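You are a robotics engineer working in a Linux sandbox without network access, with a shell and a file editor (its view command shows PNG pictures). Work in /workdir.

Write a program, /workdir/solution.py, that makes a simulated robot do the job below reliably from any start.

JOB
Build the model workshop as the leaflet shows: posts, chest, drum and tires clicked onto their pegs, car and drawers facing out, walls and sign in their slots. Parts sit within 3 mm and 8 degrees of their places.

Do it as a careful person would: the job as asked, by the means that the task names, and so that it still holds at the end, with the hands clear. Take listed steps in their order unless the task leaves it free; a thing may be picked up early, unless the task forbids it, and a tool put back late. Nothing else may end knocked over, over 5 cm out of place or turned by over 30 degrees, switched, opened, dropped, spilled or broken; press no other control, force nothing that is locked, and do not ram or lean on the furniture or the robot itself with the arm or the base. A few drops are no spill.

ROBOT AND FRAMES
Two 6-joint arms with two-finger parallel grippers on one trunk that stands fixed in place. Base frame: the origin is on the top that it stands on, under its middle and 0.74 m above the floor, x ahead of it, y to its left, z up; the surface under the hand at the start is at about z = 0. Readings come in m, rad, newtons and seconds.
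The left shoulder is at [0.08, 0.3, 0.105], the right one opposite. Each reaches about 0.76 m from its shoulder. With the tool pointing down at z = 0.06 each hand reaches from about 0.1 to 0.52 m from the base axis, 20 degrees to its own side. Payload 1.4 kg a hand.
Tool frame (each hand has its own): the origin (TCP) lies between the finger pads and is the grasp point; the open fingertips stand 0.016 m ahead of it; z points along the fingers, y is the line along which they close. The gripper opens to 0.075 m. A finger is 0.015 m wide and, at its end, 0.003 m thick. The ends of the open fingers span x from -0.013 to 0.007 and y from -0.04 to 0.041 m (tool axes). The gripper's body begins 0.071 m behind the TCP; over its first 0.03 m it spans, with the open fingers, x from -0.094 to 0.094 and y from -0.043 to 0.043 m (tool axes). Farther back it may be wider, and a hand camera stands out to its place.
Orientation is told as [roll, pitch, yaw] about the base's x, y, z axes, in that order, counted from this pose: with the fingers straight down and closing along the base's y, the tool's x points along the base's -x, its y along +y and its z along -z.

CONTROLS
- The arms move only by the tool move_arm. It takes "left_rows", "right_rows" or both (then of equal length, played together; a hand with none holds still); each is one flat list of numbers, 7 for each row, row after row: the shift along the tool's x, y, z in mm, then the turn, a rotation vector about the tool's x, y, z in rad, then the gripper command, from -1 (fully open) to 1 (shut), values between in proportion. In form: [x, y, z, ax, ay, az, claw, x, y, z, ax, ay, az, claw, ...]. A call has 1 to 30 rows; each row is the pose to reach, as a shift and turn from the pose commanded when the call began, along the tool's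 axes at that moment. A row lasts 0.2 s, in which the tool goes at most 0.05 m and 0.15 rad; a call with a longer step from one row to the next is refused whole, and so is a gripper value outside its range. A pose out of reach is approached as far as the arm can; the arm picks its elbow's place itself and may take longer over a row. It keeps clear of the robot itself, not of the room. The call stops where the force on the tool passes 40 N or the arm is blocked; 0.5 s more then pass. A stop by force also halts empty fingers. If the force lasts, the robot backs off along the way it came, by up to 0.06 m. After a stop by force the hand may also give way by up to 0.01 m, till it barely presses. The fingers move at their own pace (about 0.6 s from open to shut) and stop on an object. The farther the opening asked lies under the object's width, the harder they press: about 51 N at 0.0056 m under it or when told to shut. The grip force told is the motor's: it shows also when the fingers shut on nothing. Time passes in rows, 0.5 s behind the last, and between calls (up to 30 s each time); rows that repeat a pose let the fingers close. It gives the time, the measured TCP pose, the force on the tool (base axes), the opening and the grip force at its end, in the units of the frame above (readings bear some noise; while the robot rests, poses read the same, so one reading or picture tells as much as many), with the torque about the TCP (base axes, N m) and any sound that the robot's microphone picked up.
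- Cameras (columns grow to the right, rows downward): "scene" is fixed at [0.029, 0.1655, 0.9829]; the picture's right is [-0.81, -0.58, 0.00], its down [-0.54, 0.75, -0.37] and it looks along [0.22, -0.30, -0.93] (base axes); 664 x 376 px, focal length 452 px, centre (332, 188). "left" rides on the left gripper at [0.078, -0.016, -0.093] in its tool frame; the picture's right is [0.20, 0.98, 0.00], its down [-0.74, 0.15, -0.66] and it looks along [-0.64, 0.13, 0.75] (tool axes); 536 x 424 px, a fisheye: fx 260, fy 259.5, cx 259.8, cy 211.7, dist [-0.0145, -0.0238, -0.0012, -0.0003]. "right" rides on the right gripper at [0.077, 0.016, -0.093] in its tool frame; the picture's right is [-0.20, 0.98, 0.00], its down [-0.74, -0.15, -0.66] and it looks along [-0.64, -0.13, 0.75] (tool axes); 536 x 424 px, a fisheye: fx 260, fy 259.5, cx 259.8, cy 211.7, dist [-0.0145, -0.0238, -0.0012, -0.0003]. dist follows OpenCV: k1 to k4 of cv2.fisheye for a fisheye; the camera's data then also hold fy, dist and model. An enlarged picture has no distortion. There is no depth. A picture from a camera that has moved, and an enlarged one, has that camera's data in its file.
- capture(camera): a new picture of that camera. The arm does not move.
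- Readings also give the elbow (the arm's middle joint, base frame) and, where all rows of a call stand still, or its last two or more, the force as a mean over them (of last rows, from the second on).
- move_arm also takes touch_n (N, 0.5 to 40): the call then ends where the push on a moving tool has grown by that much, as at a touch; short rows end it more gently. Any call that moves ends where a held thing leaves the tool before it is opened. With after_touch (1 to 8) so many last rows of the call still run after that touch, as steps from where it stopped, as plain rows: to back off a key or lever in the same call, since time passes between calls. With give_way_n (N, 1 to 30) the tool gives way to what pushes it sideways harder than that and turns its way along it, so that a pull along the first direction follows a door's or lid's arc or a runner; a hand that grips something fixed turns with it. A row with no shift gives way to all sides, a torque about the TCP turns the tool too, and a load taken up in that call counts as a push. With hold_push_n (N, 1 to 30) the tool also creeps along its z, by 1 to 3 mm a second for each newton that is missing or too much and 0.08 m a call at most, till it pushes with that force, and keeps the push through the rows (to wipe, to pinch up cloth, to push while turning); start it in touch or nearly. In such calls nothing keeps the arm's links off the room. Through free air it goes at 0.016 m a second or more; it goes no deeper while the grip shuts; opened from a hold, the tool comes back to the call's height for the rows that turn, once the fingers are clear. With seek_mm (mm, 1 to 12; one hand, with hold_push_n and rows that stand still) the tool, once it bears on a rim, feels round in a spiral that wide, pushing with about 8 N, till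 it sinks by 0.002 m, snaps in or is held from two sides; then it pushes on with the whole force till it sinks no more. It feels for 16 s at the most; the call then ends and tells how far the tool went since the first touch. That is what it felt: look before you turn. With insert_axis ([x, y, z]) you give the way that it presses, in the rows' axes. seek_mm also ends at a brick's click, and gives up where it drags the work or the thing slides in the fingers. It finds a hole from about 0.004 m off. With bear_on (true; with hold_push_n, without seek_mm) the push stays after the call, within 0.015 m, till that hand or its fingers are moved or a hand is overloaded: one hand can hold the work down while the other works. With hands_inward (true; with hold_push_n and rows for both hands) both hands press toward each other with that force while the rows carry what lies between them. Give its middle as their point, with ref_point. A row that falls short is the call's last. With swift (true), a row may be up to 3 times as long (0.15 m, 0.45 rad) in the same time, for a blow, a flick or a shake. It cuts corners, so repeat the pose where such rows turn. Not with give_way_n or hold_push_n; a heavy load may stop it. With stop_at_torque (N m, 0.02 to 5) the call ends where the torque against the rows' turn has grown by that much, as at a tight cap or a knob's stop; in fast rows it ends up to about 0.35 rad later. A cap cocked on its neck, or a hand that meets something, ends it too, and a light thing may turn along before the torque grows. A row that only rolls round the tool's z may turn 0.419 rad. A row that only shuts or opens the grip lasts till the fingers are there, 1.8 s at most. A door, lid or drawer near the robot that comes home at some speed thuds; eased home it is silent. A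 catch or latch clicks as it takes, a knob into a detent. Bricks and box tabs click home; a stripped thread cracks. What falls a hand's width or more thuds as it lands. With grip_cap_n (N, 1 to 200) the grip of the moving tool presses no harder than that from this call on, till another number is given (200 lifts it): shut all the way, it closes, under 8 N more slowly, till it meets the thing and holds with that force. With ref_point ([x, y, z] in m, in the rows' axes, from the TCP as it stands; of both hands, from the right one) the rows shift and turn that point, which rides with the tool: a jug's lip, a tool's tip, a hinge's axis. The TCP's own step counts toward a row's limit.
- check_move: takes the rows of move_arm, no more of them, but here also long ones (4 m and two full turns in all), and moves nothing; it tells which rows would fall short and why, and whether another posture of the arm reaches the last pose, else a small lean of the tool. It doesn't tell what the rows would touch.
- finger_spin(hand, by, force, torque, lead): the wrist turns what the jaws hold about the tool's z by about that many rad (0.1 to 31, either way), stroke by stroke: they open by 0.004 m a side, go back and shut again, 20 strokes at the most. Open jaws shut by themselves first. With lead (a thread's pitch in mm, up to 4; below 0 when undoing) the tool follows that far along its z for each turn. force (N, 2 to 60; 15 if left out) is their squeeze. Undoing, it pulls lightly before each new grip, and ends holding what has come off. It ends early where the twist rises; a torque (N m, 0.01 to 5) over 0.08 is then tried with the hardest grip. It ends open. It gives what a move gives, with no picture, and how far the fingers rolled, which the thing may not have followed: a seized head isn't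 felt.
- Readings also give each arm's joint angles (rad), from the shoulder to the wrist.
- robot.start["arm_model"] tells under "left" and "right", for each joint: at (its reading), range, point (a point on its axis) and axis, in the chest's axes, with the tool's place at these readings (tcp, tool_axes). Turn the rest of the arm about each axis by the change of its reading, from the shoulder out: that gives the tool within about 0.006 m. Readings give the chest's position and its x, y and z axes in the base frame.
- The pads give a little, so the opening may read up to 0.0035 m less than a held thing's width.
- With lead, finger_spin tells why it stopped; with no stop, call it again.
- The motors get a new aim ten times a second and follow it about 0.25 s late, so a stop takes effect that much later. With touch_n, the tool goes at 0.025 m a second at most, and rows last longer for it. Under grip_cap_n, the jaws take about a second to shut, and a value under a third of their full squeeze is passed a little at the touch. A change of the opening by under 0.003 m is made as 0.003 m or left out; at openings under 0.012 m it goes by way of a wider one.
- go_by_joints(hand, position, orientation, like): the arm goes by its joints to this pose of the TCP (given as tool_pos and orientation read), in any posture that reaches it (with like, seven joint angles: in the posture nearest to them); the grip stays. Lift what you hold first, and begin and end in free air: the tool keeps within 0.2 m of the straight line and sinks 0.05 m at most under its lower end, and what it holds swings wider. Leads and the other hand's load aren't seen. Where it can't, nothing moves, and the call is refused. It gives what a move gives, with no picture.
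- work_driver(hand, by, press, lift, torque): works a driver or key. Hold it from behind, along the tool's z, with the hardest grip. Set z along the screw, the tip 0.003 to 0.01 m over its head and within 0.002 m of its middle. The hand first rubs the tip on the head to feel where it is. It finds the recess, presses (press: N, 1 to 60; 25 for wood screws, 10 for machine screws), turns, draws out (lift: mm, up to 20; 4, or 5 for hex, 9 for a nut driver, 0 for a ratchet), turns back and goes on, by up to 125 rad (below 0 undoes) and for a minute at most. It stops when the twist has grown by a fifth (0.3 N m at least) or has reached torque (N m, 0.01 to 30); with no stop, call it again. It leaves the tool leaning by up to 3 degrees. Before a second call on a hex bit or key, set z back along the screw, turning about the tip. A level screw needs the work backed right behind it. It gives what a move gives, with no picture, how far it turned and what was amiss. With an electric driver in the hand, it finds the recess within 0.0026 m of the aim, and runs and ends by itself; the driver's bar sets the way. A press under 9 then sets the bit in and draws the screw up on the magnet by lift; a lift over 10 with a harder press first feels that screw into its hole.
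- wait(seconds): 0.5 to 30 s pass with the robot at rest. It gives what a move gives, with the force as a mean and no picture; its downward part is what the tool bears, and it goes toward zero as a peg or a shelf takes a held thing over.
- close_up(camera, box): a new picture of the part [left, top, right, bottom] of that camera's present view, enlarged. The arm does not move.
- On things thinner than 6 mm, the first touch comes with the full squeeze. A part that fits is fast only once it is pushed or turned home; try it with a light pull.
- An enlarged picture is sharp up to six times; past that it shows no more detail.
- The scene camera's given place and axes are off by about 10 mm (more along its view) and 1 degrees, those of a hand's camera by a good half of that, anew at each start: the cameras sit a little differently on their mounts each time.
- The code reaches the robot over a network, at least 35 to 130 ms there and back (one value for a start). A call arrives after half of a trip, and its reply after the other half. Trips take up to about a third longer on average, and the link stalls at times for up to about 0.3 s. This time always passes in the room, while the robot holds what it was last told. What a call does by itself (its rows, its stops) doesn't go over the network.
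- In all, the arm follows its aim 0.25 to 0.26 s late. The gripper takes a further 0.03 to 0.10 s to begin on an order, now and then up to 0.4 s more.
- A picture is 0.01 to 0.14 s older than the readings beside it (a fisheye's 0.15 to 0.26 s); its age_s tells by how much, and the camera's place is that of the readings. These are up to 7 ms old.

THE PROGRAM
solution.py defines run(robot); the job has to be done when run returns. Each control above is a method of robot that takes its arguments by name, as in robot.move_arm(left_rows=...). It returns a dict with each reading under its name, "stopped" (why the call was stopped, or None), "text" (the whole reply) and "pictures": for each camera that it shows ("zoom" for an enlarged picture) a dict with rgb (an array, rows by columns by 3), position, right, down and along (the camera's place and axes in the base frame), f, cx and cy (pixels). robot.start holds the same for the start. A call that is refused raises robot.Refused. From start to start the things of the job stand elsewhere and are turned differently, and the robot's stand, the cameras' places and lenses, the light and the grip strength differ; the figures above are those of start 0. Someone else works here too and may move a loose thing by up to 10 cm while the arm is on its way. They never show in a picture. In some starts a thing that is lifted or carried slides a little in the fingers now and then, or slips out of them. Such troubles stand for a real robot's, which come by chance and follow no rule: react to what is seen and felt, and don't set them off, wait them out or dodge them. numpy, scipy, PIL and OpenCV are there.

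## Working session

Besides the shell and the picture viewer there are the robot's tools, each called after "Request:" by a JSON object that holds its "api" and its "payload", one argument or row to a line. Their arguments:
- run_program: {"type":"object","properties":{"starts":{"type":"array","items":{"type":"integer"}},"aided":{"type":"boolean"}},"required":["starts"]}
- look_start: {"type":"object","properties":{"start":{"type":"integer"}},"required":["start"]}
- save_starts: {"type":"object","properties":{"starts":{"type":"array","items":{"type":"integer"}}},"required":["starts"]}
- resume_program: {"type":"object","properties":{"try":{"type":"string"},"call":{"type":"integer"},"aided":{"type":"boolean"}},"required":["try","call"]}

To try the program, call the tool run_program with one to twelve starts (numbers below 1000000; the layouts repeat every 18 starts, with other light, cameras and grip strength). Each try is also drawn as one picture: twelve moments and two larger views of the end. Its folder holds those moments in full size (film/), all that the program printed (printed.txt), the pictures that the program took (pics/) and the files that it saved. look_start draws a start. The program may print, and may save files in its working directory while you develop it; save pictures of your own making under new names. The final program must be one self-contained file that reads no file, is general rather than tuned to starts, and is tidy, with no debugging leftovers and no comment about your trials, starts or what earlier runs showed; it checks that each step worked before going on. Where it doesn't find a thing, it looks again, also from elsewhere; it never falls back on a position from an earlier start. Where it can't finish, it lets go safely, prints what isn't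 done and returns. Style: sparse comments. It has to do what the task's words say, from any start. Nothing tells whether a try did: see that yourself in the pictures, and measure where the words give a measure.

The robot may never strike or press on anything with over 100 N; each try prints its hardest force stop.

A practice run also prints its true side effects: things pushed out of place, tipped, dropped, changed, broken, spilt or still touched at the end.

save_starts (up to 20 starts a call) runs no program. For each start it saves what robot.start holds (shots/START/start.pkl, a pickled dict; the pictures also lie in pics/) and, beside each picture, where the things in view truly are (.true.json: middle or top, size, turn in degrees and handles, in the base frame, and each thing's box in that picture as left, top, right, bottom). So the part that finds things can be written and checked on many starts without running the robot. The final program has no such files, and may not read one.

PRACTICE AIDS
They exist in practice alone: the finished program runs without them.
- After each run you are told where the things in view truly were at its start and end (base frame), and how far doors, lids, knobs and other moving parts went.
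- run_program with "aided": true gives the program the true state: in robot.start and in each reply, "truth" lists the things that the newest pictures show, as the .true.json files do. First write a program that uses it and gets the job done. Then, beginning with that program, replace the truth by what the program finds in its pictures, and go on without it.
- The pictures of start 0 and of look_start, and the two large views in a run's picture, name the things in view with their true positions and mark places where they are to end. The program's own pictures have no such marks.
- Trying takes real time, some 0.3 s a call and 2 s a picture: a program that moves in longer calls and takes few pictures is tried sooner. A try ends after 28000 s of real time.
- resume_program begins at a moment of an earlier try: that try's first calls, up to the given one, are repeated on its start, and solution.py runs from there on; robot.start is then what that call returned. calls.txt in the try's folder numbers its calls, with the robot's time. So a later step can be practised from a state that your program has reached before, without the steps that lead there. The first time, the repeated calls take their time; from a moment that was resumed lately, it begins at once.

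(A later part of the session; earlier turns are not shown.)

```bash
cd /workdir && cat src/g_cell.py src/h_plan.py src/k_job.py
```

```text
# ---------------------------------------------------------------- the table and what is on it

PARK = np.array([-0.5, -0.5, 1.85, 1.35, 1.57, 0])
STANDS = [Block(46, 46, (0, 55)), Block((-300, 32), 32, (0, 1200))]
STANDS += [Block((10, 118), (y - 55, y + 55), (0, 135)) for y in (-300, 300)]
STANDS += [Block((18, 102), (y - 106, y + 106), (0, 14)) for y in (-300, 300)]
WALL_TOP, DECK_TOP, RACK_TOP, SLOT_FLOOR = 0.0965, 0.0512, 0.0165, 0.007
RACK_SLOTS = [shift(0, -0.045 * k, RACK_TOP if k < 3 else SLOT_FLOOR) for k in range(4)]
PEGS = np.array([(-81, 2), (5, 2), (82, 0), (52, -44), (52, 48), (72, 48)]) * MM
FINGER_SHAPE = Shape([Solid(FINGER[FINGER[:, 2] >= -8 * MM] / MM), Solid(FINGER[FINGER[:, 2] <= -8 * MM] / MM)])
BODY_SHAPE = Shape([box((-96, 8), 64, (-90, -58))])


def hand_shapes(T, width, grow):
    out = shift(0, width / 2, 0)
    return [(FINGER_SHAPE, T @ out, grow), (FINGER_SHAPE, T @ MIRROR @ out, grow), (BODY_SHAPE, T, grow)]


def hand_screens(view, grow=1.5 * MM):
    """The parts of its own hand that hide things from the view."""
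    return hand_shapes(view.T @ inv(view.arm.mount), view.width, grow)


def furniture(W):
    """The rack, the leaflet stands and the other kit's mat, which stand together; W is the long wall's place."""
    leaflet, backs = W @ shift(0.146, 0, 0) @ turn(EY * 29 * DEG), W @ shift(0.152, 0, 0) @ turn(EY * 8 * DEG)
    return [Block(71, (-158, 23), (0, 16), W), Block((0, 200), (-620, -188), (0, 310), leaflet),
            Block((0, 200), (-172, 700), (0, 275), backs), Block((0, 200), (-1100, -630), (0, 275), backs),
            Block((-170, 150), (72, 700), (0, 42), W)]


class Thing:
    """A part. It lies on the table, or rides on its parent: the slab or an arm. Astray, it has to be looked for."""

    def __init__(self, kind, T=None, astray=True):
        self.kind, self.local, self.astray = kind, T, astray
        self.parent = self.seat = None
        self.shunned, self.share = np.zeros(kind.costs.shape), 1

    @property
    def T(self):
        return self.local if self.parent is None else self.parent.T @ self.local

    def put(self, T, parent=None):
        self.parent, self.local = parent, T if parent is None else inv(parent.T) @ T

    @property
    def middle(self):
        return apply(self.T, self.kind.shape.centre)

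    def shun(self, index, cost):
        """Makes a grasp that failed less welcome; after many failures the part is left alone."""
        self.shunned[index[0], np.arange(index[1] - 2, index[1] + 3) % len(LEANS)] += cost
        if self.shunned.sum() > 40:
            self.shunned += np.inf

    def blocks(self, T=None):
        T = self.T if T is None else T
        return [Block(*b.extents, T, self) for b in self.kind.blocks]


class Cell:
    def __init__(self, robot):
        self.robot, self.rng = robot, np.random.default_rng(1)
        self.arms = [Arm(self, hand) for hand in HANDS]
        self.calibration = Calibration(self.arms)
        self.things, self.slab, self.rack = [], None, None
        self.clicked = self.watching = False
        self.fixed = [Block(1000, 1000, (0, 85), owner="unknown"), Block((470, 1000), 1000, (0, 280), owner="unknown")]

    def hear(self, reply):
        for arm in self.arms:
            arm.read(reply)
        self.clicked |= any(sound in str(reply.get("heard")) for sound in ("snap", "click"))
        for arm in self.arms:
            if arm.held and arm.width < 1.5 * MM:
                thing, arm.held = arm.held, None
                thing.put(self.grounded(thing.kind, thing.T))
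                self.lose(thing, "slipped out of the hand")

    def lose(self, thing, how="is not where it was"):
        thing.astray, thing.seat = True, None
        raise Trouble(f"the {thing.kind.name} {how}")

    def other(self, arm):
        return self.arms[arm is self.arms[0]]

    def scenery(self, *without):
        return STANDS + self.fixed + [b for t in self.things if t not in without and t.local is not None for b in t.blocks()]

    def blocks(self, arm):
        strays = [Block(1000, 1000, (0, 32), owner="unknown")] * any(t.astray for t in self.things)
        return self.scenery(arm.held) + self.other(arm).blocks() + strays

    def level(self, P, kind=None):
        """The height of what bears a thing at these places."""
        z = np.zeros(np.shape(P)[:-1])
        floors = [(self.rack, (-145, 135), (-650, 37), TABLE), (self.slab.T, 120, 80, SLAB_TOP),
                  (self.rack, 71, (-158, 23), SLOT_FLOOR if kind in PLATES else RACK_TOP)]
        floors += [(t.T, 25, 58, DECK_TOP) for t in self.things if t.kind is DECK and t.seat is not None]
        for T, x, y, top in floors:
            z = np.where(Block(x, y, 500, T).gap(P) < 0, top, z)
        return z

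    def grounded(self, kind, T):
        middle = apply(T, kind.shape.centre)
        return kind.resting(kind.levelled(T), middle, self.level(middle, kind))

    def even(self, P, size):
        return np.ptp(self.level(np.asarray(P)[..., None, :] + ring(size, 0, n=8)), axis=-1) == 0

    def free_spots(self, thing, blocks, count=12):
        """Resting poses at well-spread free places on the table and the slab."""
        kind, size = thing.kind, min(thing.kind.shape.radius, 0.05)
        if kind in WALLS:
            slots = [self.rack @ slot @ flip for slot in RACK_SLOTS[:3] for flip in LONG_WALL.turns]
            return np.array([T for T in slots if all(b.gap(T[:3, 3] + 0.04 * EZ) > 0.015 for b in blocks)])
        P = np.array(list(itertools.product(np.arange(0.16, 0.48, 0.01), np.arange(-0.42, 0.25, 0.01), [0])))
        P[:, 2] = self.level(P)
        on_slab = apply(inv(self.slab.T), P)[:, :2]
        roomy = (np.abs(on_slab) < np.array([0.104, 0.066]) - size).all(1) & (cdist(on_slab, PEGS).min(1) > size + 4 * MM)
        P = P[np.where(P[:, 2] > TABLE, roomy & (size < 0.03) & (P[:, 2] == SLAB_TOP), self.even(P, size + 4 * MM))]
        room = np.min([np.where(b.hi[2] > P[:, 2] + 3 * MM, b.gap(P + 0.01 * EZ), 1) for b in blocks], 0) - size
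        P, merit = P[room > 0.012], np.minimum(room[room > 0.012], 0.07)
        rests = [R for R in kind.rests if R is UPRIGHT or R[2] @ thing.T[2, :3] > 0.9 or thing.T[2, 2] < -0.5]
        poses = [np.zeros((0, 4, 4))]
        for _ in range(min(count, len(P))):
            p = P[merit.argmax()]
            merit = np.minimum(merit, 0.5 * norm(P - p))
            for R in rests if p[2] < SLAB_TOP else [UPRIGHT]:
                T = kind.resting(about(2, np.arange(0, 360, 15) * DEG) @ R, p, p[2])
                higher = [b for b in blocks if b.hi[2] > p[2] + 3 * MM]
                poses.append(T[least_gap(apply_all(T, kind.skin), np.zeros(len(kind.skin)), higher, -1) > 0.012])
        return np.concatenate(poses)

    def park(self, arm):
        if np.abs(arm.q - PARK - arm.offsets).max() > 0.1:
            arm.travel(PARK + arm.offsets)


# ---------------------------------------------------------------- planning grasps

CLEAR = 4.5 * MM
BACK_OFF = shift(0, 0, -0.05)
CARRY_COST = 2.0


class Move:
    """One carry: the part's pose and the grasp at both ends. It ends in the seat, at a free spot or in the other hand."""

    def __init__(self, arm, start, index, goal, end, cost, release=None):
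        self.arm, self.start, self.index, self.goal, self.end, self.cost = arm, start, index, goal, end, cost
        self.release = index if release is None else release


def rise_of(kind, T):
    """How far a part is lifted straight up from these poses."""
    return np.maximum(0.045 - T[..., 2, 3] - (T[..., 2, :3] @ kind.shape.points.T).min(-1), kind.rise)


def grasp_costs(arm, kind, poses, blocks, steep=0.5):
    """For each pose of a part and each of its grasps, how awkward it is to come down on it."""
    tools = poses[:, None, None] @ kind.grasps
    tilt = np.arccos(np.clip(-tools[..., 2, 2], -1, 1))
    roll = np.abs(np.arcsin(np.clip(tools[..., 2, 1], -1, 1)))
    cost = kind.costs + steep * (tilt / 0.8) ** 2 + (roll / 0.2) ** 2
    cost[(tilt > 1.1) | (roll > 0.3)] = np.inf
    rises = rise_of(kind, poses)
    for width in set(kind.widths):
        at = np.argwhere(np.isfinite(cost) & (kind.widths == width)[:, None])
        T = np.repeat(tools[tuple(at.T)][None], 3, 0)
        T[..., 2, 3] += np.outer([0, 0.4, 1], rises[at[:, 0]])
        Q = arm.inverse(T)
        room, gap = arm.room(Q).min(0), np.full(len(at), FAR)
        for level in Q:
            ok = np.flatnonzero((room > 0.03) & (gap > 2 * MM))
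            for i in np.split(ok, range(500, len(ok), 500)) if len(ok) else ():
                gap[i] = np.minimum(gap[i], arm.gaps(level[i], width + 2 * CLEAR, blocks=blocks))
        extra = 2 * ramp(room, 0.16, 0.03) ** 2 + 3 * ramp(gap, 9 * MM, 2 * MM) ** 2
        cost[tuple(at.T)] += np.where((room > 0.03) & (gap > 2 * MM), extra, np.inf)
    return cost


@functools.cache
def hands_apart(kind):
    """The gap between the hands, for each grasp of the left and each of the right."""
    G = kind.grasps[np.isfinite(kind.costs)]
    left, right = (hand_balls(hand, 0.025, 4) for hand in HANDS)
    P = apply_all(G, right[:, :3]).reshape(-1, 3)
    return np.array([((cdist(apply(g, left[:, :3]), P) - left[:, 3:]).min(0).reshape(len(G), -1) - right[:, 3]).min(1)
                     for g in G])


class Planner:
    """Finds the cheapest way to bring a part to its seat."""

    def __init__(self, cell, thing, seat, blocks):
        self.cell, self.arms, self.thing, self.kind, self.blocks = cell, cell.arms, thing, thing.kind, blocks
        self.seats = seat @ self.kind.turns
        self.puts = [grasp_costs(arm, self.kind, self.seats, blocks, 6 if self.kind in PEGGED else 2) for arm in self.arms]

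    def next_move(self, blocks_now=None):
        """With blocks_now, the part is only to be put where it can be reached later."""
        thing, kind = self.thing, self.kind
        if thing.parent in self.arms:
            self.starts, self.takes = thing.T[None], np.full((2, 1) + kind.costs.shape, np.inf)
            self.takes[self.arms.index(thing.parent), 0][thing.parent.index] = 0
        else:
            self.starts = thing.T @ kind.turns
            self.takes = [grasp_costs(arm, kind, self.starts, blocks_now or self.blocks) + thing.shunned for arm in self.arms]
        if np.min(self.takes) == np.inf:
            return None
        moves = [] if blocks_now else [self.cheapest(self.seats, self.puts, "seat")]
        for way in (self.by_spot, self.by_hand)[:1 if blocks_now else 2]:
            if all(m is None or m.cost > CARRY_COST + 0.5 for m in moves):
                moves.append(way())
        return min(filter(None, moves), key=lambda m: m.cost, default=None)

    def cheapest(self, goals, puts, end, leans=None):
        totals = np.array([t.min(0) + p.min(0) for t, p in zip(self.takes, puts)])
        a, i, j = np.unravel_index(totals.argmin(), totals.shape)
        if totals[a, i, j] == np.inf:
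            return None
        arm, grasp = self.arms[a], self.kind.grasps[i, j]
        Q = arm.inverse(self.starts @ grasp)
        s = (self.takes[a][:, i, j] + 0.05 * arm.effort(Q)).argmin()
        g = (puts[a][:, i, j] + 0.05 * np.abs(arm.inverse(goals @ grasp) - Q[s]).max(1)).argmin()
        lean = 0 if leans is None else leans[a][g, i, j]
        return Move(arm, self.starts[s], (i, j), goals[g], end, totals[a, i, j], (i, (j + lean) % len(LEANS)))

    def by_spot(self):
        """By way of free spots, where the part may be let go a little aslant, to drop onto its base."""
        spots = self.cell.free_spots(self.thing, self.blocks)
        if not len(spots):
            return None
        holds = [grasp_costs(arm, self.kind, spots, self.blocks) for arm in self.arms]
        slants = np.array([0, -1, 1, -2, 2, -3, 3] if self.kind.shape.radius < 0.03 else [0])
        eased = [np.array([np.roll(h, -k, 2) + 0.25 * k * k for k in slants]) for h in holds]
        leans, eased = [slants[e.argmin(0)] for e in eased], [e.min(0) for e in eased]
        to_go = np.full((len(spots), 1, 1), np.inf)
        for _ in range(3):
            onward = [h + np.minimum(p.min(0), (e + to_go).min(0)) for h, p, e in zip(holds, self.puts, eased)]
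            to_go = CARRY_COST + np.min(onward, (0, 2, 3))[:, None, None]
        if self.thing.parent in self.arms:
            to_go = np.minimum(to_go, 100)
        return self.cheapest(spots, [e + to_go for e in eased], "spot", leans)

    def by_hand(self):
        """From hand to hand, once or twice."""
        kind, rng, n = self.kind, self.cell.rng, 1500
        if kind not in PLATES:
            return None
        usable = np.isfinite(kind.costs)
        index, G = np.argwhere(usable), kind.grasps[usable]
        R = about(1, rng.uniform(-0.9, 0.1, n)) @ about(0, rng.uniform(-0.6, 0.6, n)) @ about(2, rng.uniform(0, 6.3, n))
        air = pose(R, rng.uniform([0.25, -0.2, 0.08], [0.46, 0.15, 0.26], (n, 3)))
        air = air[least_gap(apply_all(air, kind.skin), np.zeros(len(kind.skin)), self.blocks, TABLE) > 0.02]
        rooms = [arm.room(arm.inverse(air[:, None] @ G)) for arm in self.arms]
        meets = np.float32(rooms[0].T > 0.12) @ np.float32(rooms[1] > 0.12)
        apart, hold = hands_apart(kind), 0.3 * kind.costs[usable]
        step = 1.5 * CARRY_COST + 4 * ramp(apart, 0.06, 0.025) ** 2 + 3 / (meets + 1) + hold + hold[:, None]
        step[(apart < 0.025) | (meets < 1)] = np.inf
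        for _ in range(40):
            steps, puts = (step, step.T), [p.min(0)[usable] for p in self.puts]
            onward = [np.minimum(puts[a], (steps[a] + puts[1 - a]).min(1)) for a in (0, 1)]
            totals = np.array([self.takes[a].min(0)[usable][:, None] + steps[a] + onward[1 - a] for a in (0, 1)])
            a, g, h = np.unravel_index(totals.argmin(), totals.shape)
            if totals[a, g, h] == np.inf:
                return None
            pair = (h, g) if a else (g, h)
            room = np.minimum(rooms[0][:, pair[0]], rooms[1][:, pair[1]])
            for k in np.argsort(-room)[:min(25, (room > 0.12).sum())]:
                if self.can_meet(air[k] @ G[list(pair)]):
                    start = self.starts[self.takes[a][(slice(None), *index[g])].argmin()]
                    return Move(self.arms[a], start, tuple(index[g]), air[k], "hand", totals[a, g, h], tuple(index[h]))
            step[pair] = np.inf
        return None

    def can_meet(self, tools):
        Q = [arm.inverse(np.array([T, T @ BACK_OFF])) for arm, T in zip(self.arms, tools)]
        return all(arm.room(q).min() > 0.05 and arm.gaps(q, 0.025, blocks=self.blocks + other.blocks(p[0], 0.025)).min() > 0.012
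                   for arm, other, q, p in zip(self.arms, self.arms[::-1], Q, Q[::-1]))


# ---------------------------------------------------------------- the job

NEEDS = {DECK: POST, CAR: DECK, SIGN: SIDE_WALL}


class Job(Worker):
    def guarded(self, action, *arguments):
        try:
            return action(*arguments)
        except (Trouble, self.robot.Refused) as trouble:
            LOG("TROUBLE", trouble)
            print(trouble)

    def take_stock(self):
        for arm in self.arms:
            arm.follow([arm.q, arm.q - [0, 0.25, 0, 0, 0, 0]])
        for arm in self.arms:
            self.calibrate(arm, 7)
        LOG("misfit", round(self.calibration.misfit), self.calibration.moves)
        self.slab = Thing(SLAB, self.calibration.slab, False)
        views = self.survey(SURVEY)
        if not any(self.find_rack(self.survey(SURVEY[:3], slant) if slant else views[:3]) for slant in (0, 0.2, 0.3)):
            raise Trouble("the walls were not found")
        racked = [Thing(kind, self.rack @ slot) for kind, slot in zip((LONG_WALL, SIDE_WALL, SIDE_WALL, SIGN), RACK_SLOTS)]
        self.things = [self.slab] + racked + [Thing(kind) for kind in (DECK, CAR, CHEST, DRUM, POST, POST, TIRES)]
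        for thing in self.things[1:]:
            for wall in racked[:3]:
                wall.astray = wall is thing
            self.guarded(self.find, thing, views)
        for arm in self.arms:
            self.guarded(self.sight_fingers, arm)
        return True

    def withdraw(self, arm):
        """Leaves tight quarters, straight up or back along the fingers."""
        if arm.gaps(arm.q[None], load=arm.load(), blocks=self.scenery(arm.held))[0] > (12 if arm.held else 8) * MM:
            return
        steps = np.arange(1, 9) * 5 * MM
        ways = [[lifted(arm.T, h) for h in steps], [arm.T @ shift(0, 0, -h) for h in steps]][:1 if arm.held else 2]
        ways = [Q[arm.room(Q) > 0] for Q in arm.inverse(np.array(ways))]
        ways = [Q for Q in ways if len(Q)]
        if ways:
            arm.slide(arm.forward(max(ways, key=lambda Q: arm.gaps(Q, blocks=self.scenery(arm.held)).sum())[-1]), 0.008)

    def regain(self):
        """Frees the hands and looks for what has gone astray."""
        for arm in sorted(self.arms, key=lambda a: a.held is not None):
            self.withdraw(arm)
        if self.slab.astray:
            self.find_slab()
        for thing in [t for t in self.things if t.astray]:
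            self.find(thing)

    def plan(self, thing, seat, *without):
        return Planner(self, thing, self.slab.T @ seat, self.scenery(thing, *without)).next_move()

    def coming(self, seat):
        """Where the parts of the steps before this seat's will stand."""
        before = itertools.takewhile(lambda step: step[1] is not seat, STEPS)
        return [b for kind, place in before for b in Thing(kind, self.slab.T @ place).blocks()]

    def plan_aside(self, thing, seat, keep_free=()):
        now = self.scenery(thing)
        return Planner(self, thing, self.slab.T @ seat, now + self.coming(seat) + list(keep_free)).next_move(now)

    def bring(self, thing, seat, keep_free=None):
        """Brings the part to its seat or, given room to keep free, out of the way."""
        upset = False
        for _ in range(14):
            try:
                if upset:
                    self.regain()
                if thing not in self.things:
                    break
                move = self.plan(thing, seat) if keep_free is None else self.plan_aside(thing, seat, keep_free)
                if move is None:
                    LOG("==== no plan", thing.kind.name)
                    break
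                LOG("====", thing.kind.name, move.arm.hand, move.end, round(move.cost, 1), move.index, move.release, "tilt", round(np.arccos(-(move.goal @ thing.kind.grasps[move.release])[2, 2]) / DEG))
                if move.arm.held is None:
                    self.take(thing, move)
                {"seat": self.insert, "spot": self.set_down, "hand": self.hand_over}[move.end](thing, move)
                if keep_free is not None:
                    return True
                if move.end == "seat" and self.confirm(thing, seat, move.arm):
                    return True
                upset = False
            except (Trouble, self.robot.Refused) as trouble:
                LOG("TROUBLE", trouble)
                print(trouble)
                upset = True
        self.empty_hands()
        return False

    def empty_hands(self):
        """Puts down what is still held: at a free spot, or else right below."""
        for arm in self.arms:
            try:
                if arm.held:
                    self.withdraw(arm)
                    move = self.plan_aside(arm.held, self.open_seat(arm.held.kind))
                    if move:
                        self.set_down(arm.held, move)
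            except Trouble as trouble:
                print(trouble)
            if arm.held:
                low = apply(arm.held.T, arm.held.kind.shape.points)[:, 2].min()
                arm.slide(lifted(arm.T, self.level(arm.held.middle) - low), 0.005, touch_n=8)
                arm.held.astray = True
                self.let_go(arm, 0.03)
            self.withdraw(arm)

    def loose(self, kind=None):
        return [t for t in self.things[1:] if t.seat is None and kind in (None, t.kind)]

    def open_steps(self):
        return [(kind, seat) for kind, seat in STEPS if not any(t.seat is seat for t in self.things)]

    def open_seat(self, kind):
        return next(seat for other, seat in self.open_steps() if other is kind)

    def clear_around(self, thing, seat):
        """Moves aside a loose part that keeps the hand from this one."""
        for other in sorted(self.loose(), key=lambda t: norm(t.middle - thing.middle))[1:4]:
            if other.kind not in WALLS and self.plan(thing, seat, other):
                if self.bring(other, self.open_seat(other.kind), [Block(60, 60, (0, 6), shift(*thing.middle[:2], 0))]):
                    return True
        return False

    def keep_sign_in_reach(self):
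        for sign in self.loose(SIGN):
            seat = self.open_seat(SIGN)
            later = self.scenery(*self.loose()) + self.coming(seat)
            if not Planner(self, sign, self.slab.T @ seat, later).next_move():
                self.bring(sign, seat, [])

    def try_step(self, kind, seat):
        """One go at a step; tells whether there is no use in another."""
        self.regain()
        moves = [(self.plan(thing, seat), thing) for thing in self.loose(kind)]
        if any(move for move, _ in moves):
            return self.bring(min(moves, key=lambda m: m[0].cost if m[0] else np.inf)[1], seat)
        LOG("==== stuck", kind.name)
        return not any(self.clear_around(thing, seat) for thing in self.loose(kind))

    def do_step(self, kind, seat):
        if not self.loose(kind):
            self.things.append(Thing(kind))
        for _ in range(3):
            if self.guarded(self.try_step, kind, seat):
                break

    def review(self, redo):
        """Looks over the parts that are not clicked fast; those of the given kinds are put back if they have moved."""
        for thing in [t for t in self.things if t.seat is not None and t.kind in (CAR, *PLATES)]:
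            seat = thing.seat
            self.guarded(self.regain)
            self.guarded(self.confirm, thing, seat)
            if thing.seat is None and thing.kind in redo:
                self.do_step(thing.kind, seat)

    def build(self):
        for kind, seat in self.open_steps():
            if kind in (LONG_WALL, SIGN):
                self.review((CAR, *WALLS))
            if kind is LONG_WALL:
                self.guarded(self.keep_sign_in_reach)
            if all(other is not NEEDS.get(kind) for other, _ in self.open_steps()):
                self.do_step(kind, seat)
        self.review([SIGN])

    def leave(self):
        if self.rack is not None:
            self.empty_hands()
        for arm in self.arms:
            self.park(arm)


def run(robot):
    job = Job(robot)
    if job.guarded(job.take_stock):
        job.guarded(job.build)
    job.guarded(job.leave)
    left = [kind.name for kind, _ in job.open_steps()]
    print("not done: " + ", ".join(left) if left else "the workshop is built")
```

```bash
cd /workdir && cat src/i_find.py
```

```text
# ---------------------------------------------------------------- finding the parts

SURVEY = np.array([(0.36, 0.26), (0.32, 0.38), (0.22, 0.15), (0.22, -0.06), (0.42, -0.04), (0.42, -0.3), (0.24, -0.3)])
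RACK_SHAPE = Shape([box(70, (-157, 22), (0, 15.5))])


def apart(kind, A, B):
    """The distance and the angle between two poses of a part, given its symmetry."""
    traces = ((A @ kind.turns)[:, :3, :3] * B[:3, :3]).sum((1, 2))
    angle = np.arccos(np.clip((traces.max() - 1) / 2 if kind.order else A[:3, 2] @ B[:3, 2], -1, 1))
    return norm(apply(A, kind.shape.centre) - apply(B, kind.shape.centre)), angle


def guesses(kind, view, spot, level, count=10):
    """Distinct resting poses near the spot whose outline covers the most of the part's colour."""
    cover = cv2.resize(view.cue(kind.colour) - 0.3, None, fx=0.25, fy=0.25, interpolation=cv2.INTER_AREA)
    reach = int((0.01 + 0.25 * kind.shape.radius) * view.f[0] / norm(spot - view.eye) / 4) + 1
    padded, rated = np.pad(cover, reach), []
    painted = [s for s in kind.shape.solids if s.colour == kind.colour] or kind.shape.solids
    for rest in kind.rests:
        for yaw in np.arange(0, 360, 10 if kind.order or abs(rest[2, 2]) < 0.9 else 360) * DEG:
            T, outline = kind.resting(about(2, yaw) @ rest, spot, level), np.zeros_like(cover)
            for s in painted:
                cv2.fillConvexPoly(outline, cv2.convexHull(np.int32(view.project(apply(T, s.points)) * 4 - 8)), 1, shift=4)
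            _, merit, _, at = cv2.minMaxLoc(cv2.matchTemplate(padded, outline, cv2.TM_CCORR))
            middle = apply(T, kind.shape.centre)
            moved = view.on_level(view.project(middle) + 4 * (np.array(at) - reach), middle[2])
            rated.append((merit, shift(*(moved - middle)) @ T))
    kept = []
    for _, T in sorted(rated, key=lambda r: -r[0]):
        if len(kept) < count and all(apart(kind, T, other)[1] > 40 * DEG for other in kept):
            kept.append(T)
    return kept


def flips(kind, T):
    """The other ways in which the part could lie with much the same outline."""
    centre = shift(*kind.shape.centre)
    turned = [T @ centre @ turn(axis * np.pi) @ inv(centre) for axis in np.eye(3)]
    return [F for F in turned if apart(kind, T, F)[1] > 1 and kind.levelled(F)[2] @ F[2, :3] > 0.9]


def in_sight(view, P, screens):
    return np.all([view.shows(view.project(P))] + [s.entry(T, view.eye, P - view.eye, grow) > 1 for s, T, grow in screens], 0)


def colour_share(kind, T, view, screens):
    """How much of what would be seen of the part has its colour."""
    P = apply(T, np.random.default_rng(0).uniform(kind.shape.lo, kind.shape.hi, (400, 3)))
    seen = in_sight(view, P, screens) & np.isfinite(kind.shape.entry(T, view.eye, P - view.eye))
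    return view.read(kind.colour, view.project(P))[seen].sum() / (seen.sum() + 5)


def face_points(view, T, x, z, depth):
    """A grid (mm) on the broad face that is turned to the camera, and how squarely that is seen."""
    eye = apply(inv(T), view.eye)
    x, z = np.meshgrid(x, z)
    return apply(T, np.stack([x, 0 * x - depth, z], -1) * np.sign([-eye[1], -eye[1], 1]) * MM), abs(unit(eye)[1])


def lettering(view, T):
    """Evidence for or against the sign's lettering at this pose."""
    P, square = face_points(view, T, np.arange(-93.25, 91, 0.5), np.arange(27.25, 1.5, -0.5), 2.3)
    face = view.read("any", view.project(P))[..., 0]
    model = cv2.GaussianBlur(cv2.resize(LETTERING, None, fx=3, fy=4, interpolation=cv2.INTER_NEAREST), (0, 0), 1.2)
    thirds = [cv2.matchTemplate(face[:, k:k + 139], model[:, k:k + 115], cv2.TM_CCOEFF_NORMED).max() for k in (0, 115, 230)]
    return 300 * (np.median(thirds) - 0.42) * (square > 0.25)


def drawers(view, T, screens):
    """Evidence against the chest's drawers being on the side where this pose has them."""
    P, square = face_points(view, T, np.arange(-11, 12), np.arange(8.4, 24.4, 0.2), 8)
    clear = in_sight(view, P.reshape(-1, 3), screens).reshape(P.shape[:2]).all(0)
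    if square < 0.25 or clear.sum() < 6:
        return 0
    profile = np.median(view.read("any", view.project(P))[:, clear, 1], 1)
    stripes = np.percentile(np.abs(profile - gaussian_filter1d(profile, 5, mode="nearest")), 60)
    return -90 * (ramp(stripes, 0.012, 0.035) if apply(inv(T), view.eye)[1] > 0 else ramp(stripes, 0.008, 0.004))


def bareness(view, T, screens):
    """Evidence against tires at this pose, if the mat's lines run on through their outline."""
    P = apply(T, np.random.default_rng(0).uniform((-5, -5, 3), (5, 5, 19), (1500, 3)) * MM)
    uv = view.project(P)
    lines = (view.read("sooty", uv) - view.read("dark", uv))[in_sight(view, P, screens)]
    return -60 * ramp(np.mean(lines > 0.04), 0.04, 0.1) if len(lines) else 0


def tire_marks(view, uv, pixel):
    """How much each cell of a level grid looks like an evenly dark ring, with a pale hub or without."""
    light = cv2.GaussianBlur(np.log(view.read("hsv", uv)[..., 2] + 0.03), (0, 0), 0.8)

    def around(r):
        return np.sort([np.roll(light, np.int32(np.rint(p[:2])), (0, 1)) for p in ring(r / pixel, 0, n=8)], 0)
    rubber = around(7 * MM)[5:].mean(0)
    dark = ramp(around(0.017)[2:5].mean(0) - rubber, -0.3, 0.25)
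    grey = view.read("hsv", uv)[..., 1] < 0.55
    return cv2.dilate(np.float32(dark * (0.25 * dark ** 2 + ramp(light - rubber, 0.05, 0.3)) * grey), disc(9))


def patches(kind, views, screens, blocks):
    """The places in reach where the views show the part's colour, the most striking first."""
    pixel, size = 1.5 * MM, min(0.55 * kind.shape.radius, 0.025)
    total = count = 0
    if not views:
        return []
    for view in views:
        P, uv, shown = flatten(view, (0.3, -0.06), 0.46, 0.023 if kind is TIRES else 0.014, pixel)
        shown &= (unit(view.eye - P)[..., 2] > 0.5) & (np.abs(P[..., 0] - 0.33) < 0.28)
        cue = (tire_marks(view, uv, pixel) if kind is TIRES else view.read(kind.colour, uv)) * shown
        at = np.nonzero(cue > 0.1)
        D = P[at] - view.eye
        free = np.all([shape.entry(T, view.eye, D, 4 * grow) > 1.06 for shape, T, grow in screens(view)], 0)
        line = view.eye + D[:, None] * np.linspace(0.56, 1.06, 6)[:, None]
        free &= least_gap(line, np.zeros(6), blocks, -1) > 4 * MM if len(D) else True
        cue[at] *= free
        cue *= cue > 0.1
        shown[at] &= free
        total, count = total + cue, count + shown
    cue = np.float32(total / (count + 0.5))
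    merit = cv2.GaussianBlur(cue, (0, 0), 0.5 * size / pixel) - cv2.GaussianBlur(cue, (0, 0), 1.5 * size / pixel)
    tops = np.nonzero((merit == cv2.dilate(merit, np.ones((21, 21), np.uint8))) & (merit > 0.02))
    spots = []
    for p in P[tops][np.argsort(-merit[tops])][:6]:
        for _ in range(3):
            weight = cue ** 2 * (norm(P - p) < kind.shape.radius)
            p = np.tensordot(weight, P, 2) / weight.sum()
        if all(norm(p - other) > 0.02 for other in spots):
            spots.append(p)
    return spots


def sign_guesses(views):
    """Places and headings of the sign, from pairs of pale end caps with a navy line between them; the best first."""
    pixel, found = 1.5 * MM, []
    for view in views:
        P, uv, shown = flatten(view, view.eye, 0.3, 0.03, pixel)
        pale = np.sqrt(view.read("smooth", uv).min(-1))
        spots = cv2.GaussianBlur(cv2.morphologyEx(pale, cv2.MORPH_TOPHAT, disc(11)), (0, 0), 1.3)
        spots *= cv2.erode(np.uint8(shown), disc(11))
        tops = (spots == cv2.dilate(spots, disc(9))) & (spots > 0.06)
        caps, strength = P[tops], ramp(spots[tops], 0, 0.15)
        for i, j in np.argwhere(np.triu(np.abs(cdist(caps, caps) - 0.238) < 7 * MM)):
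            line, across = np.linspace(caps[i], caps[j], 50)[3:-3], unit(np.cross(caps[j] - caps[i], EZ))
            rgb = view.read("smooth", view.project(line + np.array([-20, -2.5, 0, 2.5, 20])[:, None, None] * MM * across))
            navy = (rgb[..., 2] - rgb[..., 0]) / (rgb[..., 2] + rgb[..., 0] + 0.1)
            on, beside = navy[1:4].max(0), navy[::4].max(0)
            merit = (ramp(on - beside, 0, 0.08) * ramp(on, -0.1, 0)).mean() * min(strength[i], strength[j])
            found.append((merit, pose(about(2, heading(caps[j] - caps[i])), line.mean(0))))
    kept = []
    for merit, T in sorted(found, key=lambda f: -f[0]):
        if merit > 0.3 and all(norm(T[:3, 3] - other[:3, 3]) > 0.015 for other in kept):
            kept.append(T)
    return kept[:2]


def rack_guess(view):
    """The place of the long wall, from the pale tops of the two side walls beside it."""
    pixel = 1.5 * MM
    P, uv, shown = flatten(view, view.on_level(view.c - [0, 70], WALL_TOP), 0.22, WALL_TOP, pixel)
    pale = np.sqrt(view.read("smooth", uv).min(-1))
    ridge = np.clip(pale - np.maximum(np.roll(pale, 4, 0), np.roll(pale, -4, 0)), -0.05, 0.12) * shown
    x, y = np.meshgrid(*[np.arange(-52, 53) * pixel] * 2)
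    found = []
    for yaw in np.arange(-30, 31, 1.5) * DEG:
        along, across = x * np.cos(yaw) + y * np.sin(yaw), y * np.cos(yaw) - x * np.sin(yaw)
        lines = (np.abs(along) < 0.068) * ramp(np.abs(np.abs(across) - 0.0225), 4 * MM, MM)
        merit = cv2.filter2D(np.float32(ridge), -1, np.float32(lines))
        at = np.unravel_index(merit.argmax(), merit.shape)
        found.append((merit[at], pose(about(2, yaw), P[at] * [1, 1, 0]) @ shift(0, 0.0675, 0)))
    return max(found, key=lambda f: f[0])[1]


def finger_marks(opening):
    line = np.array([(6.5, 23, -48), (6.5, 14.4, -28), (6.5, 6.7, -8), (6.3, 2.9, 16), (6.3, 0.1, 16), (-5.1, 0.1, 16),
                     (-27.8, 0.1, -13)]) * MM + [0, opening / 2, 0]
    marks = []
    for s in BOTH:
        P = line * [1, s, 1]
        marks += [(a, b, away, unit(0.6 * EX - EZ), "dark", 1.0)
                  for a, b, away in zip(P, P[1:], [s * EY] * 3 + [EZ, EZ, unit(EZ - EX)])]
    return Shape([box(1, 1, (-300, -299))], marks)


class Finder(Cell):
    def known(self, thing=None):
        shapes = [(t.kind.shape, t.T, MM) for t in self.things if t not in (thing, self.slab) and not t.astray]
        return shapes + ([] if self.rack is None else [(RACK_SHAPE, self.rack, 0)])

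    def screens(self, view, thing):
        other = self.other(view.arm)
        return hand_screens(view) + hand_shapes(other.T, other.width, 3 * MM) + self.known(thing)

    def refit(self, kind, T, cov, view, thing=None, mm=4, mean=None):
        """Fits a part that is about this many mm off in the picture."""
        mean, screens = T if mean is None else mean, self.screens(view, thing)
        pixels = MM * view.scale(kind.shape, T)
        reach = [r for r in (3 * pixels, 1.2 * pixels) if r > 9] + [8, 4]
        starts = [T] + sweep(kind.shape, T, cov, view, screens, 2.5 * mm * pixels)
        return likeliest([fit(kind.shape, start, cov, [view], screens, reach, mean) for start in starts], mean, cov)

    def fit_resting(self, kind, T, view, thing=None, mm=4):
        middle, mean = apply(T, kind.shape.centre), self.grounded(kind, T)
        tilt = 3.5 if kind is POST and mean[2, 2] < 0.5 else 1.0
        tilt += 0 if self.even(middle, kind.shape.radius) else 0.08 / kind.shape.radius
        cov = about_point(spread((mm, mm, 1.5), (tilt, tilt, mm if kind in PLATES else 2 * mm)), mean, middle)
        return self.refit(kind, mean, cov, view, thing, mm)

    def judge(self, kind, T, view):
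        """Fits a resting part, and counts the look of its faces toward the evidence."""
        found, screens = self.fit_resting(kind, T, view), self.screens(view, None)
        if kind is SIGN:
            found.evidence = 0.15 * found.evidence + lettering(view, found.T)
        elif kind is CHEST:
            found.evidence += drawers(view, found.T, screens)
        elif kind is TIRES:
            found.evidence += bareness(view, found.T, screens)
        return found

    def zoom(self, arm, middle, size):
        return arm.view(middle + np.vstack([np.eye(3), -np.eye(3)]) * size)

    def visit(self, target, distance, cost, arm=None, owner=None):
        """Brings a camera to the cheapest free view of the target, and returns its arm.

        cost takes the directions from the target."""
        arm = arm or self.arms[int(target[1] < 0.08)]
        for arm in (arm, self.other(arm)):
            self.park(self.other(arm))
            for q in arm.vantages(target, distance, lambda E, Q: cost(unit(E[:, :3, 3] - target)) + 0.05 * arm.effort(Q),
                                  3, 0.018, owner):
                path = arm.way(q)
                if path:
                    arm.follow(path)
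                    return arm
        return None

    def survey(self, places, slant=0.0):
        """Wide views of these places from above."""
        views = []
        for xy in places:
            way = unit(np.r_[slant * self.rng.normal(size=2), 1])
            arm = self.visit(np.r_[xy, 0.04], (0.24, 0.31), lambda d: -3 * d @ way)
            if arm:
                views.append(arm.view())
        return views

    def sight_slab(self, arm):
        """Adds the slab, as seen from where the arm is, to the calibration."""
        known = self.calibration.slab
        view = arm.view(None if known is None else apply(known, SLAB.shape.points))
        found = Fit(None)
        if known is not None:
            doubt = self.calibration.doubt(arm, arm.q[None])[0] + spread(3, 0.5)
            found = fit(SLAB.shape, known, doubt, [view], hand_screens(view, 5 * MM), (30, 15, 5, 3))
        if found.share < 0.7:
            view = view if known is None else arm.view()
            found = self.seek_slab(view)
        if found.share < 0.7 or found.count < 100:
            return False
        self.calibration.add_slab(view, found)
        return True

    def calibrate(self, arm, count):
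        """Looks at the slab from the poses that tell most about the arm."""
        self.park(self.other(arm))
        cal, seen = self.calibration, 0
        for attempt in range(count + 8):
            if cal.slab is None:
                middle = np.array([0.3, 0.02, 0]) + min(attempt, 2) * self.rng.uniform(-0.04, 0.04, 3) * [1, 1, 0]
                Q = arm.vantages(middle, (0.25, 0.32), lambda E, Q: self.rng.random(len(Q)) * attempt * 0.1 + norm(E[:, :2, 3] - middle[:2]))
            else:
                def cost(E, Q):
                    low = unit(E[:, :3, 3] - cal.slab[:3, 3])[:, 2] < 0.6
                    return 0.8 * arm.effort(Q) + 20 * low - np.linalg.slogdet(cal.doubt(arm, Q))[1] + 20 * (arm.effort(Q) < 0.3)
                Q = arm.vantages(cal.slab[:3, 3], (0.17, 0.33), cost)
            if len(Q):
                arm.travel(Q[0])
                seen += self.sight_slab(arm)
            if seen == count:
                return
        if seen < 3:
            raise Trouble("the slab was not found")

    def sight_fingers(self, arm):
        """Ties the camera to the fingertips, seen against the slab."""
        arm.opening = OPEN
        self.park(self.other(arm))
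        over = apply(self.slab.T, 0.045 * EZ)
        for q in arm.vantages(self.slab.T[:3, 3], (0.15, 0.19), lambda E, Q: norm(arm.forward(Q)[:, :3, 3] - over), 3, 0.012):
            arm.travel(q)
            view = arm.view(apply(arm.T, [[0, -0.06, -0.02], [0, 0.06, -0.02], [0, 0, 0.03]]))
            view.T = arm.mount
            found = fit(finger_marks(view.width), np.eye(4), spread(3, 0.6), [view], (), (30, 15, 6, 3))
            SHOW(view, found, "fingers", dd(delta(np.eye(4), found.T)))
            if found.share > 0.7:
                return self.calibration.add_fingers(arm, inv(found.T) @ arm.mount)

    def fit_slab(self, view):
        T = self.slab.T
        mean = pose(about(2, heading(T[:, 0])), (*T[:2, 3], SLAB_TOP))
        found = self.refit(SLAB, T, spread((3, 3, 2), (0.5, 0.5, 1.5)), view, None, 6, mean)
        SHOW(view, found, "slab", dd(delta(T, found.T)))
        return found

    def check_slab(self, arm, near=None):
        """Renews the slab's pose from where the arm is, if it can; it looks closely at the place `near`."""
        whole = apply(self.slab.T, SLAB.shape.points)
        close = [] if near is None else [near + np.vstack([np.eye(3), -np.eye(3)]) * 0.075]
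        for points in close + [whole, None]:
            found = self.fit_slab(arm.view(points))
            if found.count > 90 and found.share > (0.5 if points is None else 0.65):
                self.slab.put(found.T)
                return True
        return False

    def find_slab(self):
        for slant in (0, 0.2, 0.3, 0.4):
            for view in self.survey([self.slab.T[:2, 3] + self.rng.normal(size=2) * 0.15 * slant], slant):
                found = self.fit_slab(view)
                if found.share < 0.7:
                    found = max(found, self.seek_slab(view), key=lambda f: f.evidence)
                if found.share > 0.55 and found.count > 100:
                    self.slab.astray = False
                    return self.slab.put(found.T)
        raise Trouble("the slab was not found")

    def seek_slab(self, view):
        """Looks for the slab all over the view; what stands on it goes with it."""
        fits = []
        for T in slab_guesses(view):
            riders = [(t.kind.shape, T @ t.local, 2 * MM) for t in self.things if t.parent and t.parent is self.slab]
            screens = hand_screens(view, 5 * MM) + riders
            fits.append(fit(SLAB.shape, T, spread((12, 12, 10), 3), [view], screens, (30, 20, 10, 5, 3)))
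        return max(fits, key=lambda f: f.share * (f.count > 100))

    def identify(self, kind, spot, starts=(), arm=None):
        """How a part near the spot lies, from as many views as it takes to tell; None if it is not there."""
        size, distance = kind.shape.radius + 0.012, (0.2, 0.28) if kind in PLATES else (0.14, 0.22)
        if kind in PLATES:
            across = starts[0][:3, 1] if len(starts) else np.zeros(3)
            arm = self.visit(spot, distance, lambda d: 3 * np.abs(d[:, 2] - 0.75) - np.abs(d @ across), arm)
        else:
            steepness = 0.85 if kind is CHEST else 1
            arm = self.visit(spot, (0.18, 0.25), lambda d: 2 * np.abs(d[:, 2] - steepness), arm)
        if arm is None:
            return None
        view = self.zoom(arm, spot, size)
        if kind.colour:
            starts = list(starts) + guesses(kind, view, spot, self.level(spot, kind))
        if kind is TIRES:
            starts.append(kind.resting(UPRIGHT, spot, self.level(spot)))
        fits = [self.judge(kind, T, view) for T in starts]
        if kind not in (TIRES, *PLATES):
            fits = [f for f in fits if colour_share(kind, f.T, view, self.screens(view, None)) > 0.15]
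        if not fits or max(f.share for f in fits) < 0.35:
            SHOW(view, Fit(None), "none " + kind.name, spot)
            return None
        fits += [self.judge(kind, T, view) for T in flips(kind, max(fits, key=lambda f: f.evidence).T)]
        SHOW(view, max(fits, key=lambda f: f.evidence), "first " + kind.name, sorted(round(f.evidence) for f in fits)[-4:])
        rivals, seen = [[f.evidence, f.T] for f in fits], [unit(view.eye - spot)]
        for _ in range(4):
            rivals.sort(key=lambda r: -r[0])
            lead, T = rivals[0]
            rivals = rivals[:1] + [r for r in rivals if r[0] > lead - 40 and apart(kind, r[1], T)[1] > 0.5]
            if len(rivals) == 1 and lead > 25 or lead < -20:
                break
            middle = apply(T, kind.shape.centre)
            telling = T[:3, 1 if kind in PLATES or kind is CHEST and T[2, 2] > 0.5 else 2]

            def cost(d):
                return 4 * np.maximum(0.6 - d[:, 2], 0) - cdist(d, seen).min(1) - 0.5 * np.abs(d @ telling)
            arm = self.visit(middle, distance, cost, arm)
            if arm is None:
                break
            view = self.zoom(arm, middle, size)
            seen.append(unit(view.eye - middle))
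            for rival in rivals[::-1]:
                found = self.judge(kind, rival[1], view)
                rival[:] = rival[0] + found.evidence, found.T if found.share > 0.45 else rival[1]
            SHOW(view, found, "more " + kind.name, [round(r[0]) for r in rivals])
        lead, T = max(rivals, key=lambda r: r[0])
        LOG("identified", kind.name, round(lead), apply(T, kind.shape.centre), T[2, :3], T[:3, 0])
        return T if lead > 25 else None

    def find_rack(self, views):
        """Adds the rack, with the furniture that stands by it, if the views show its walls."""
        def fits(view):
            W = rack_guess(view)
            walls = [(kind, W @ slot) for kind, slot in zip((LONG_WALL, SIDE_WALL, SIDE_WALL), RACK_SLOTS)]
            return [fit(kind.shape, T, spread((5, 3, 2), (1, 0.5, 1.5)), [view],
                        hand_screens(view) + [(k.shape, F, MM) for k, F in walls if F is not T] + [(RACK_SHAPE, W, 0)],
                        (10, 6, 3)) for kind, T in walls]
        found = max(map(fits, views), key=lambda walls: sum(f.evidence for f in walls), default=[])
        LOG("rack", [(round(f.share, 2), round(f.count), f.T[:3, 3]) for f in found])
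        if sum(f.evidence for f in found) < 40:
            return False
        places = [f.T @ inv(slot) for f, slot in zip(found, RACK_SLOTS)]
        middle, way = np.median([T[:3, 3] for T in places], 0), np.median([T[:3, 0] for T in places], 0)
        self.rack = pose(about(2, heading(way)), middle * [1, 1, 0])
        self.fixed = furniture(self.rack)
        return True

    def find(self, thing, views=()):
        """Looks where the part should be, around there, and then all over the table. If it is gone, it is struck off."""
        kind, T, tried = thing.kind, None, []
        if thing.local is not None:
            T = self.identify(kind, thing.middle, [thing.T])
        for slant in (0, 0.1, 0.3, 0.5) if kind.colour else ():
            if T is not None:
                break
            if slant or not views:
                views = self.survey(SURVEY if slant or thing.local is None else [thing.middle[:2]], slant)
            spots = patches(kind, views, lambda v: hand_screens(v) + self.known(), STANDS + self.fixed[kind is SIGN:])
            LOG("spots", kind.name, np.round(spots, 3).tolist())
            leads = [(F[:3, 3] - 0.012 * EZ, [F]) for F in sign_guesses(views if kind is SIGN else [])]
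            leads += [(p, []) for p in spots if sum(norm(p - other) < 0.015 for other in tried) < 2][:4]
            for spot, starts in leads:
                if T is None:
                    T = self.identify(kind, spot, starts)
                    tried.append(spot)
        if T is None:
            print(f"a {kind.name} was not found")
            return self.things.remove(thing)
        thing.put(T)
        thing.astray = False
```

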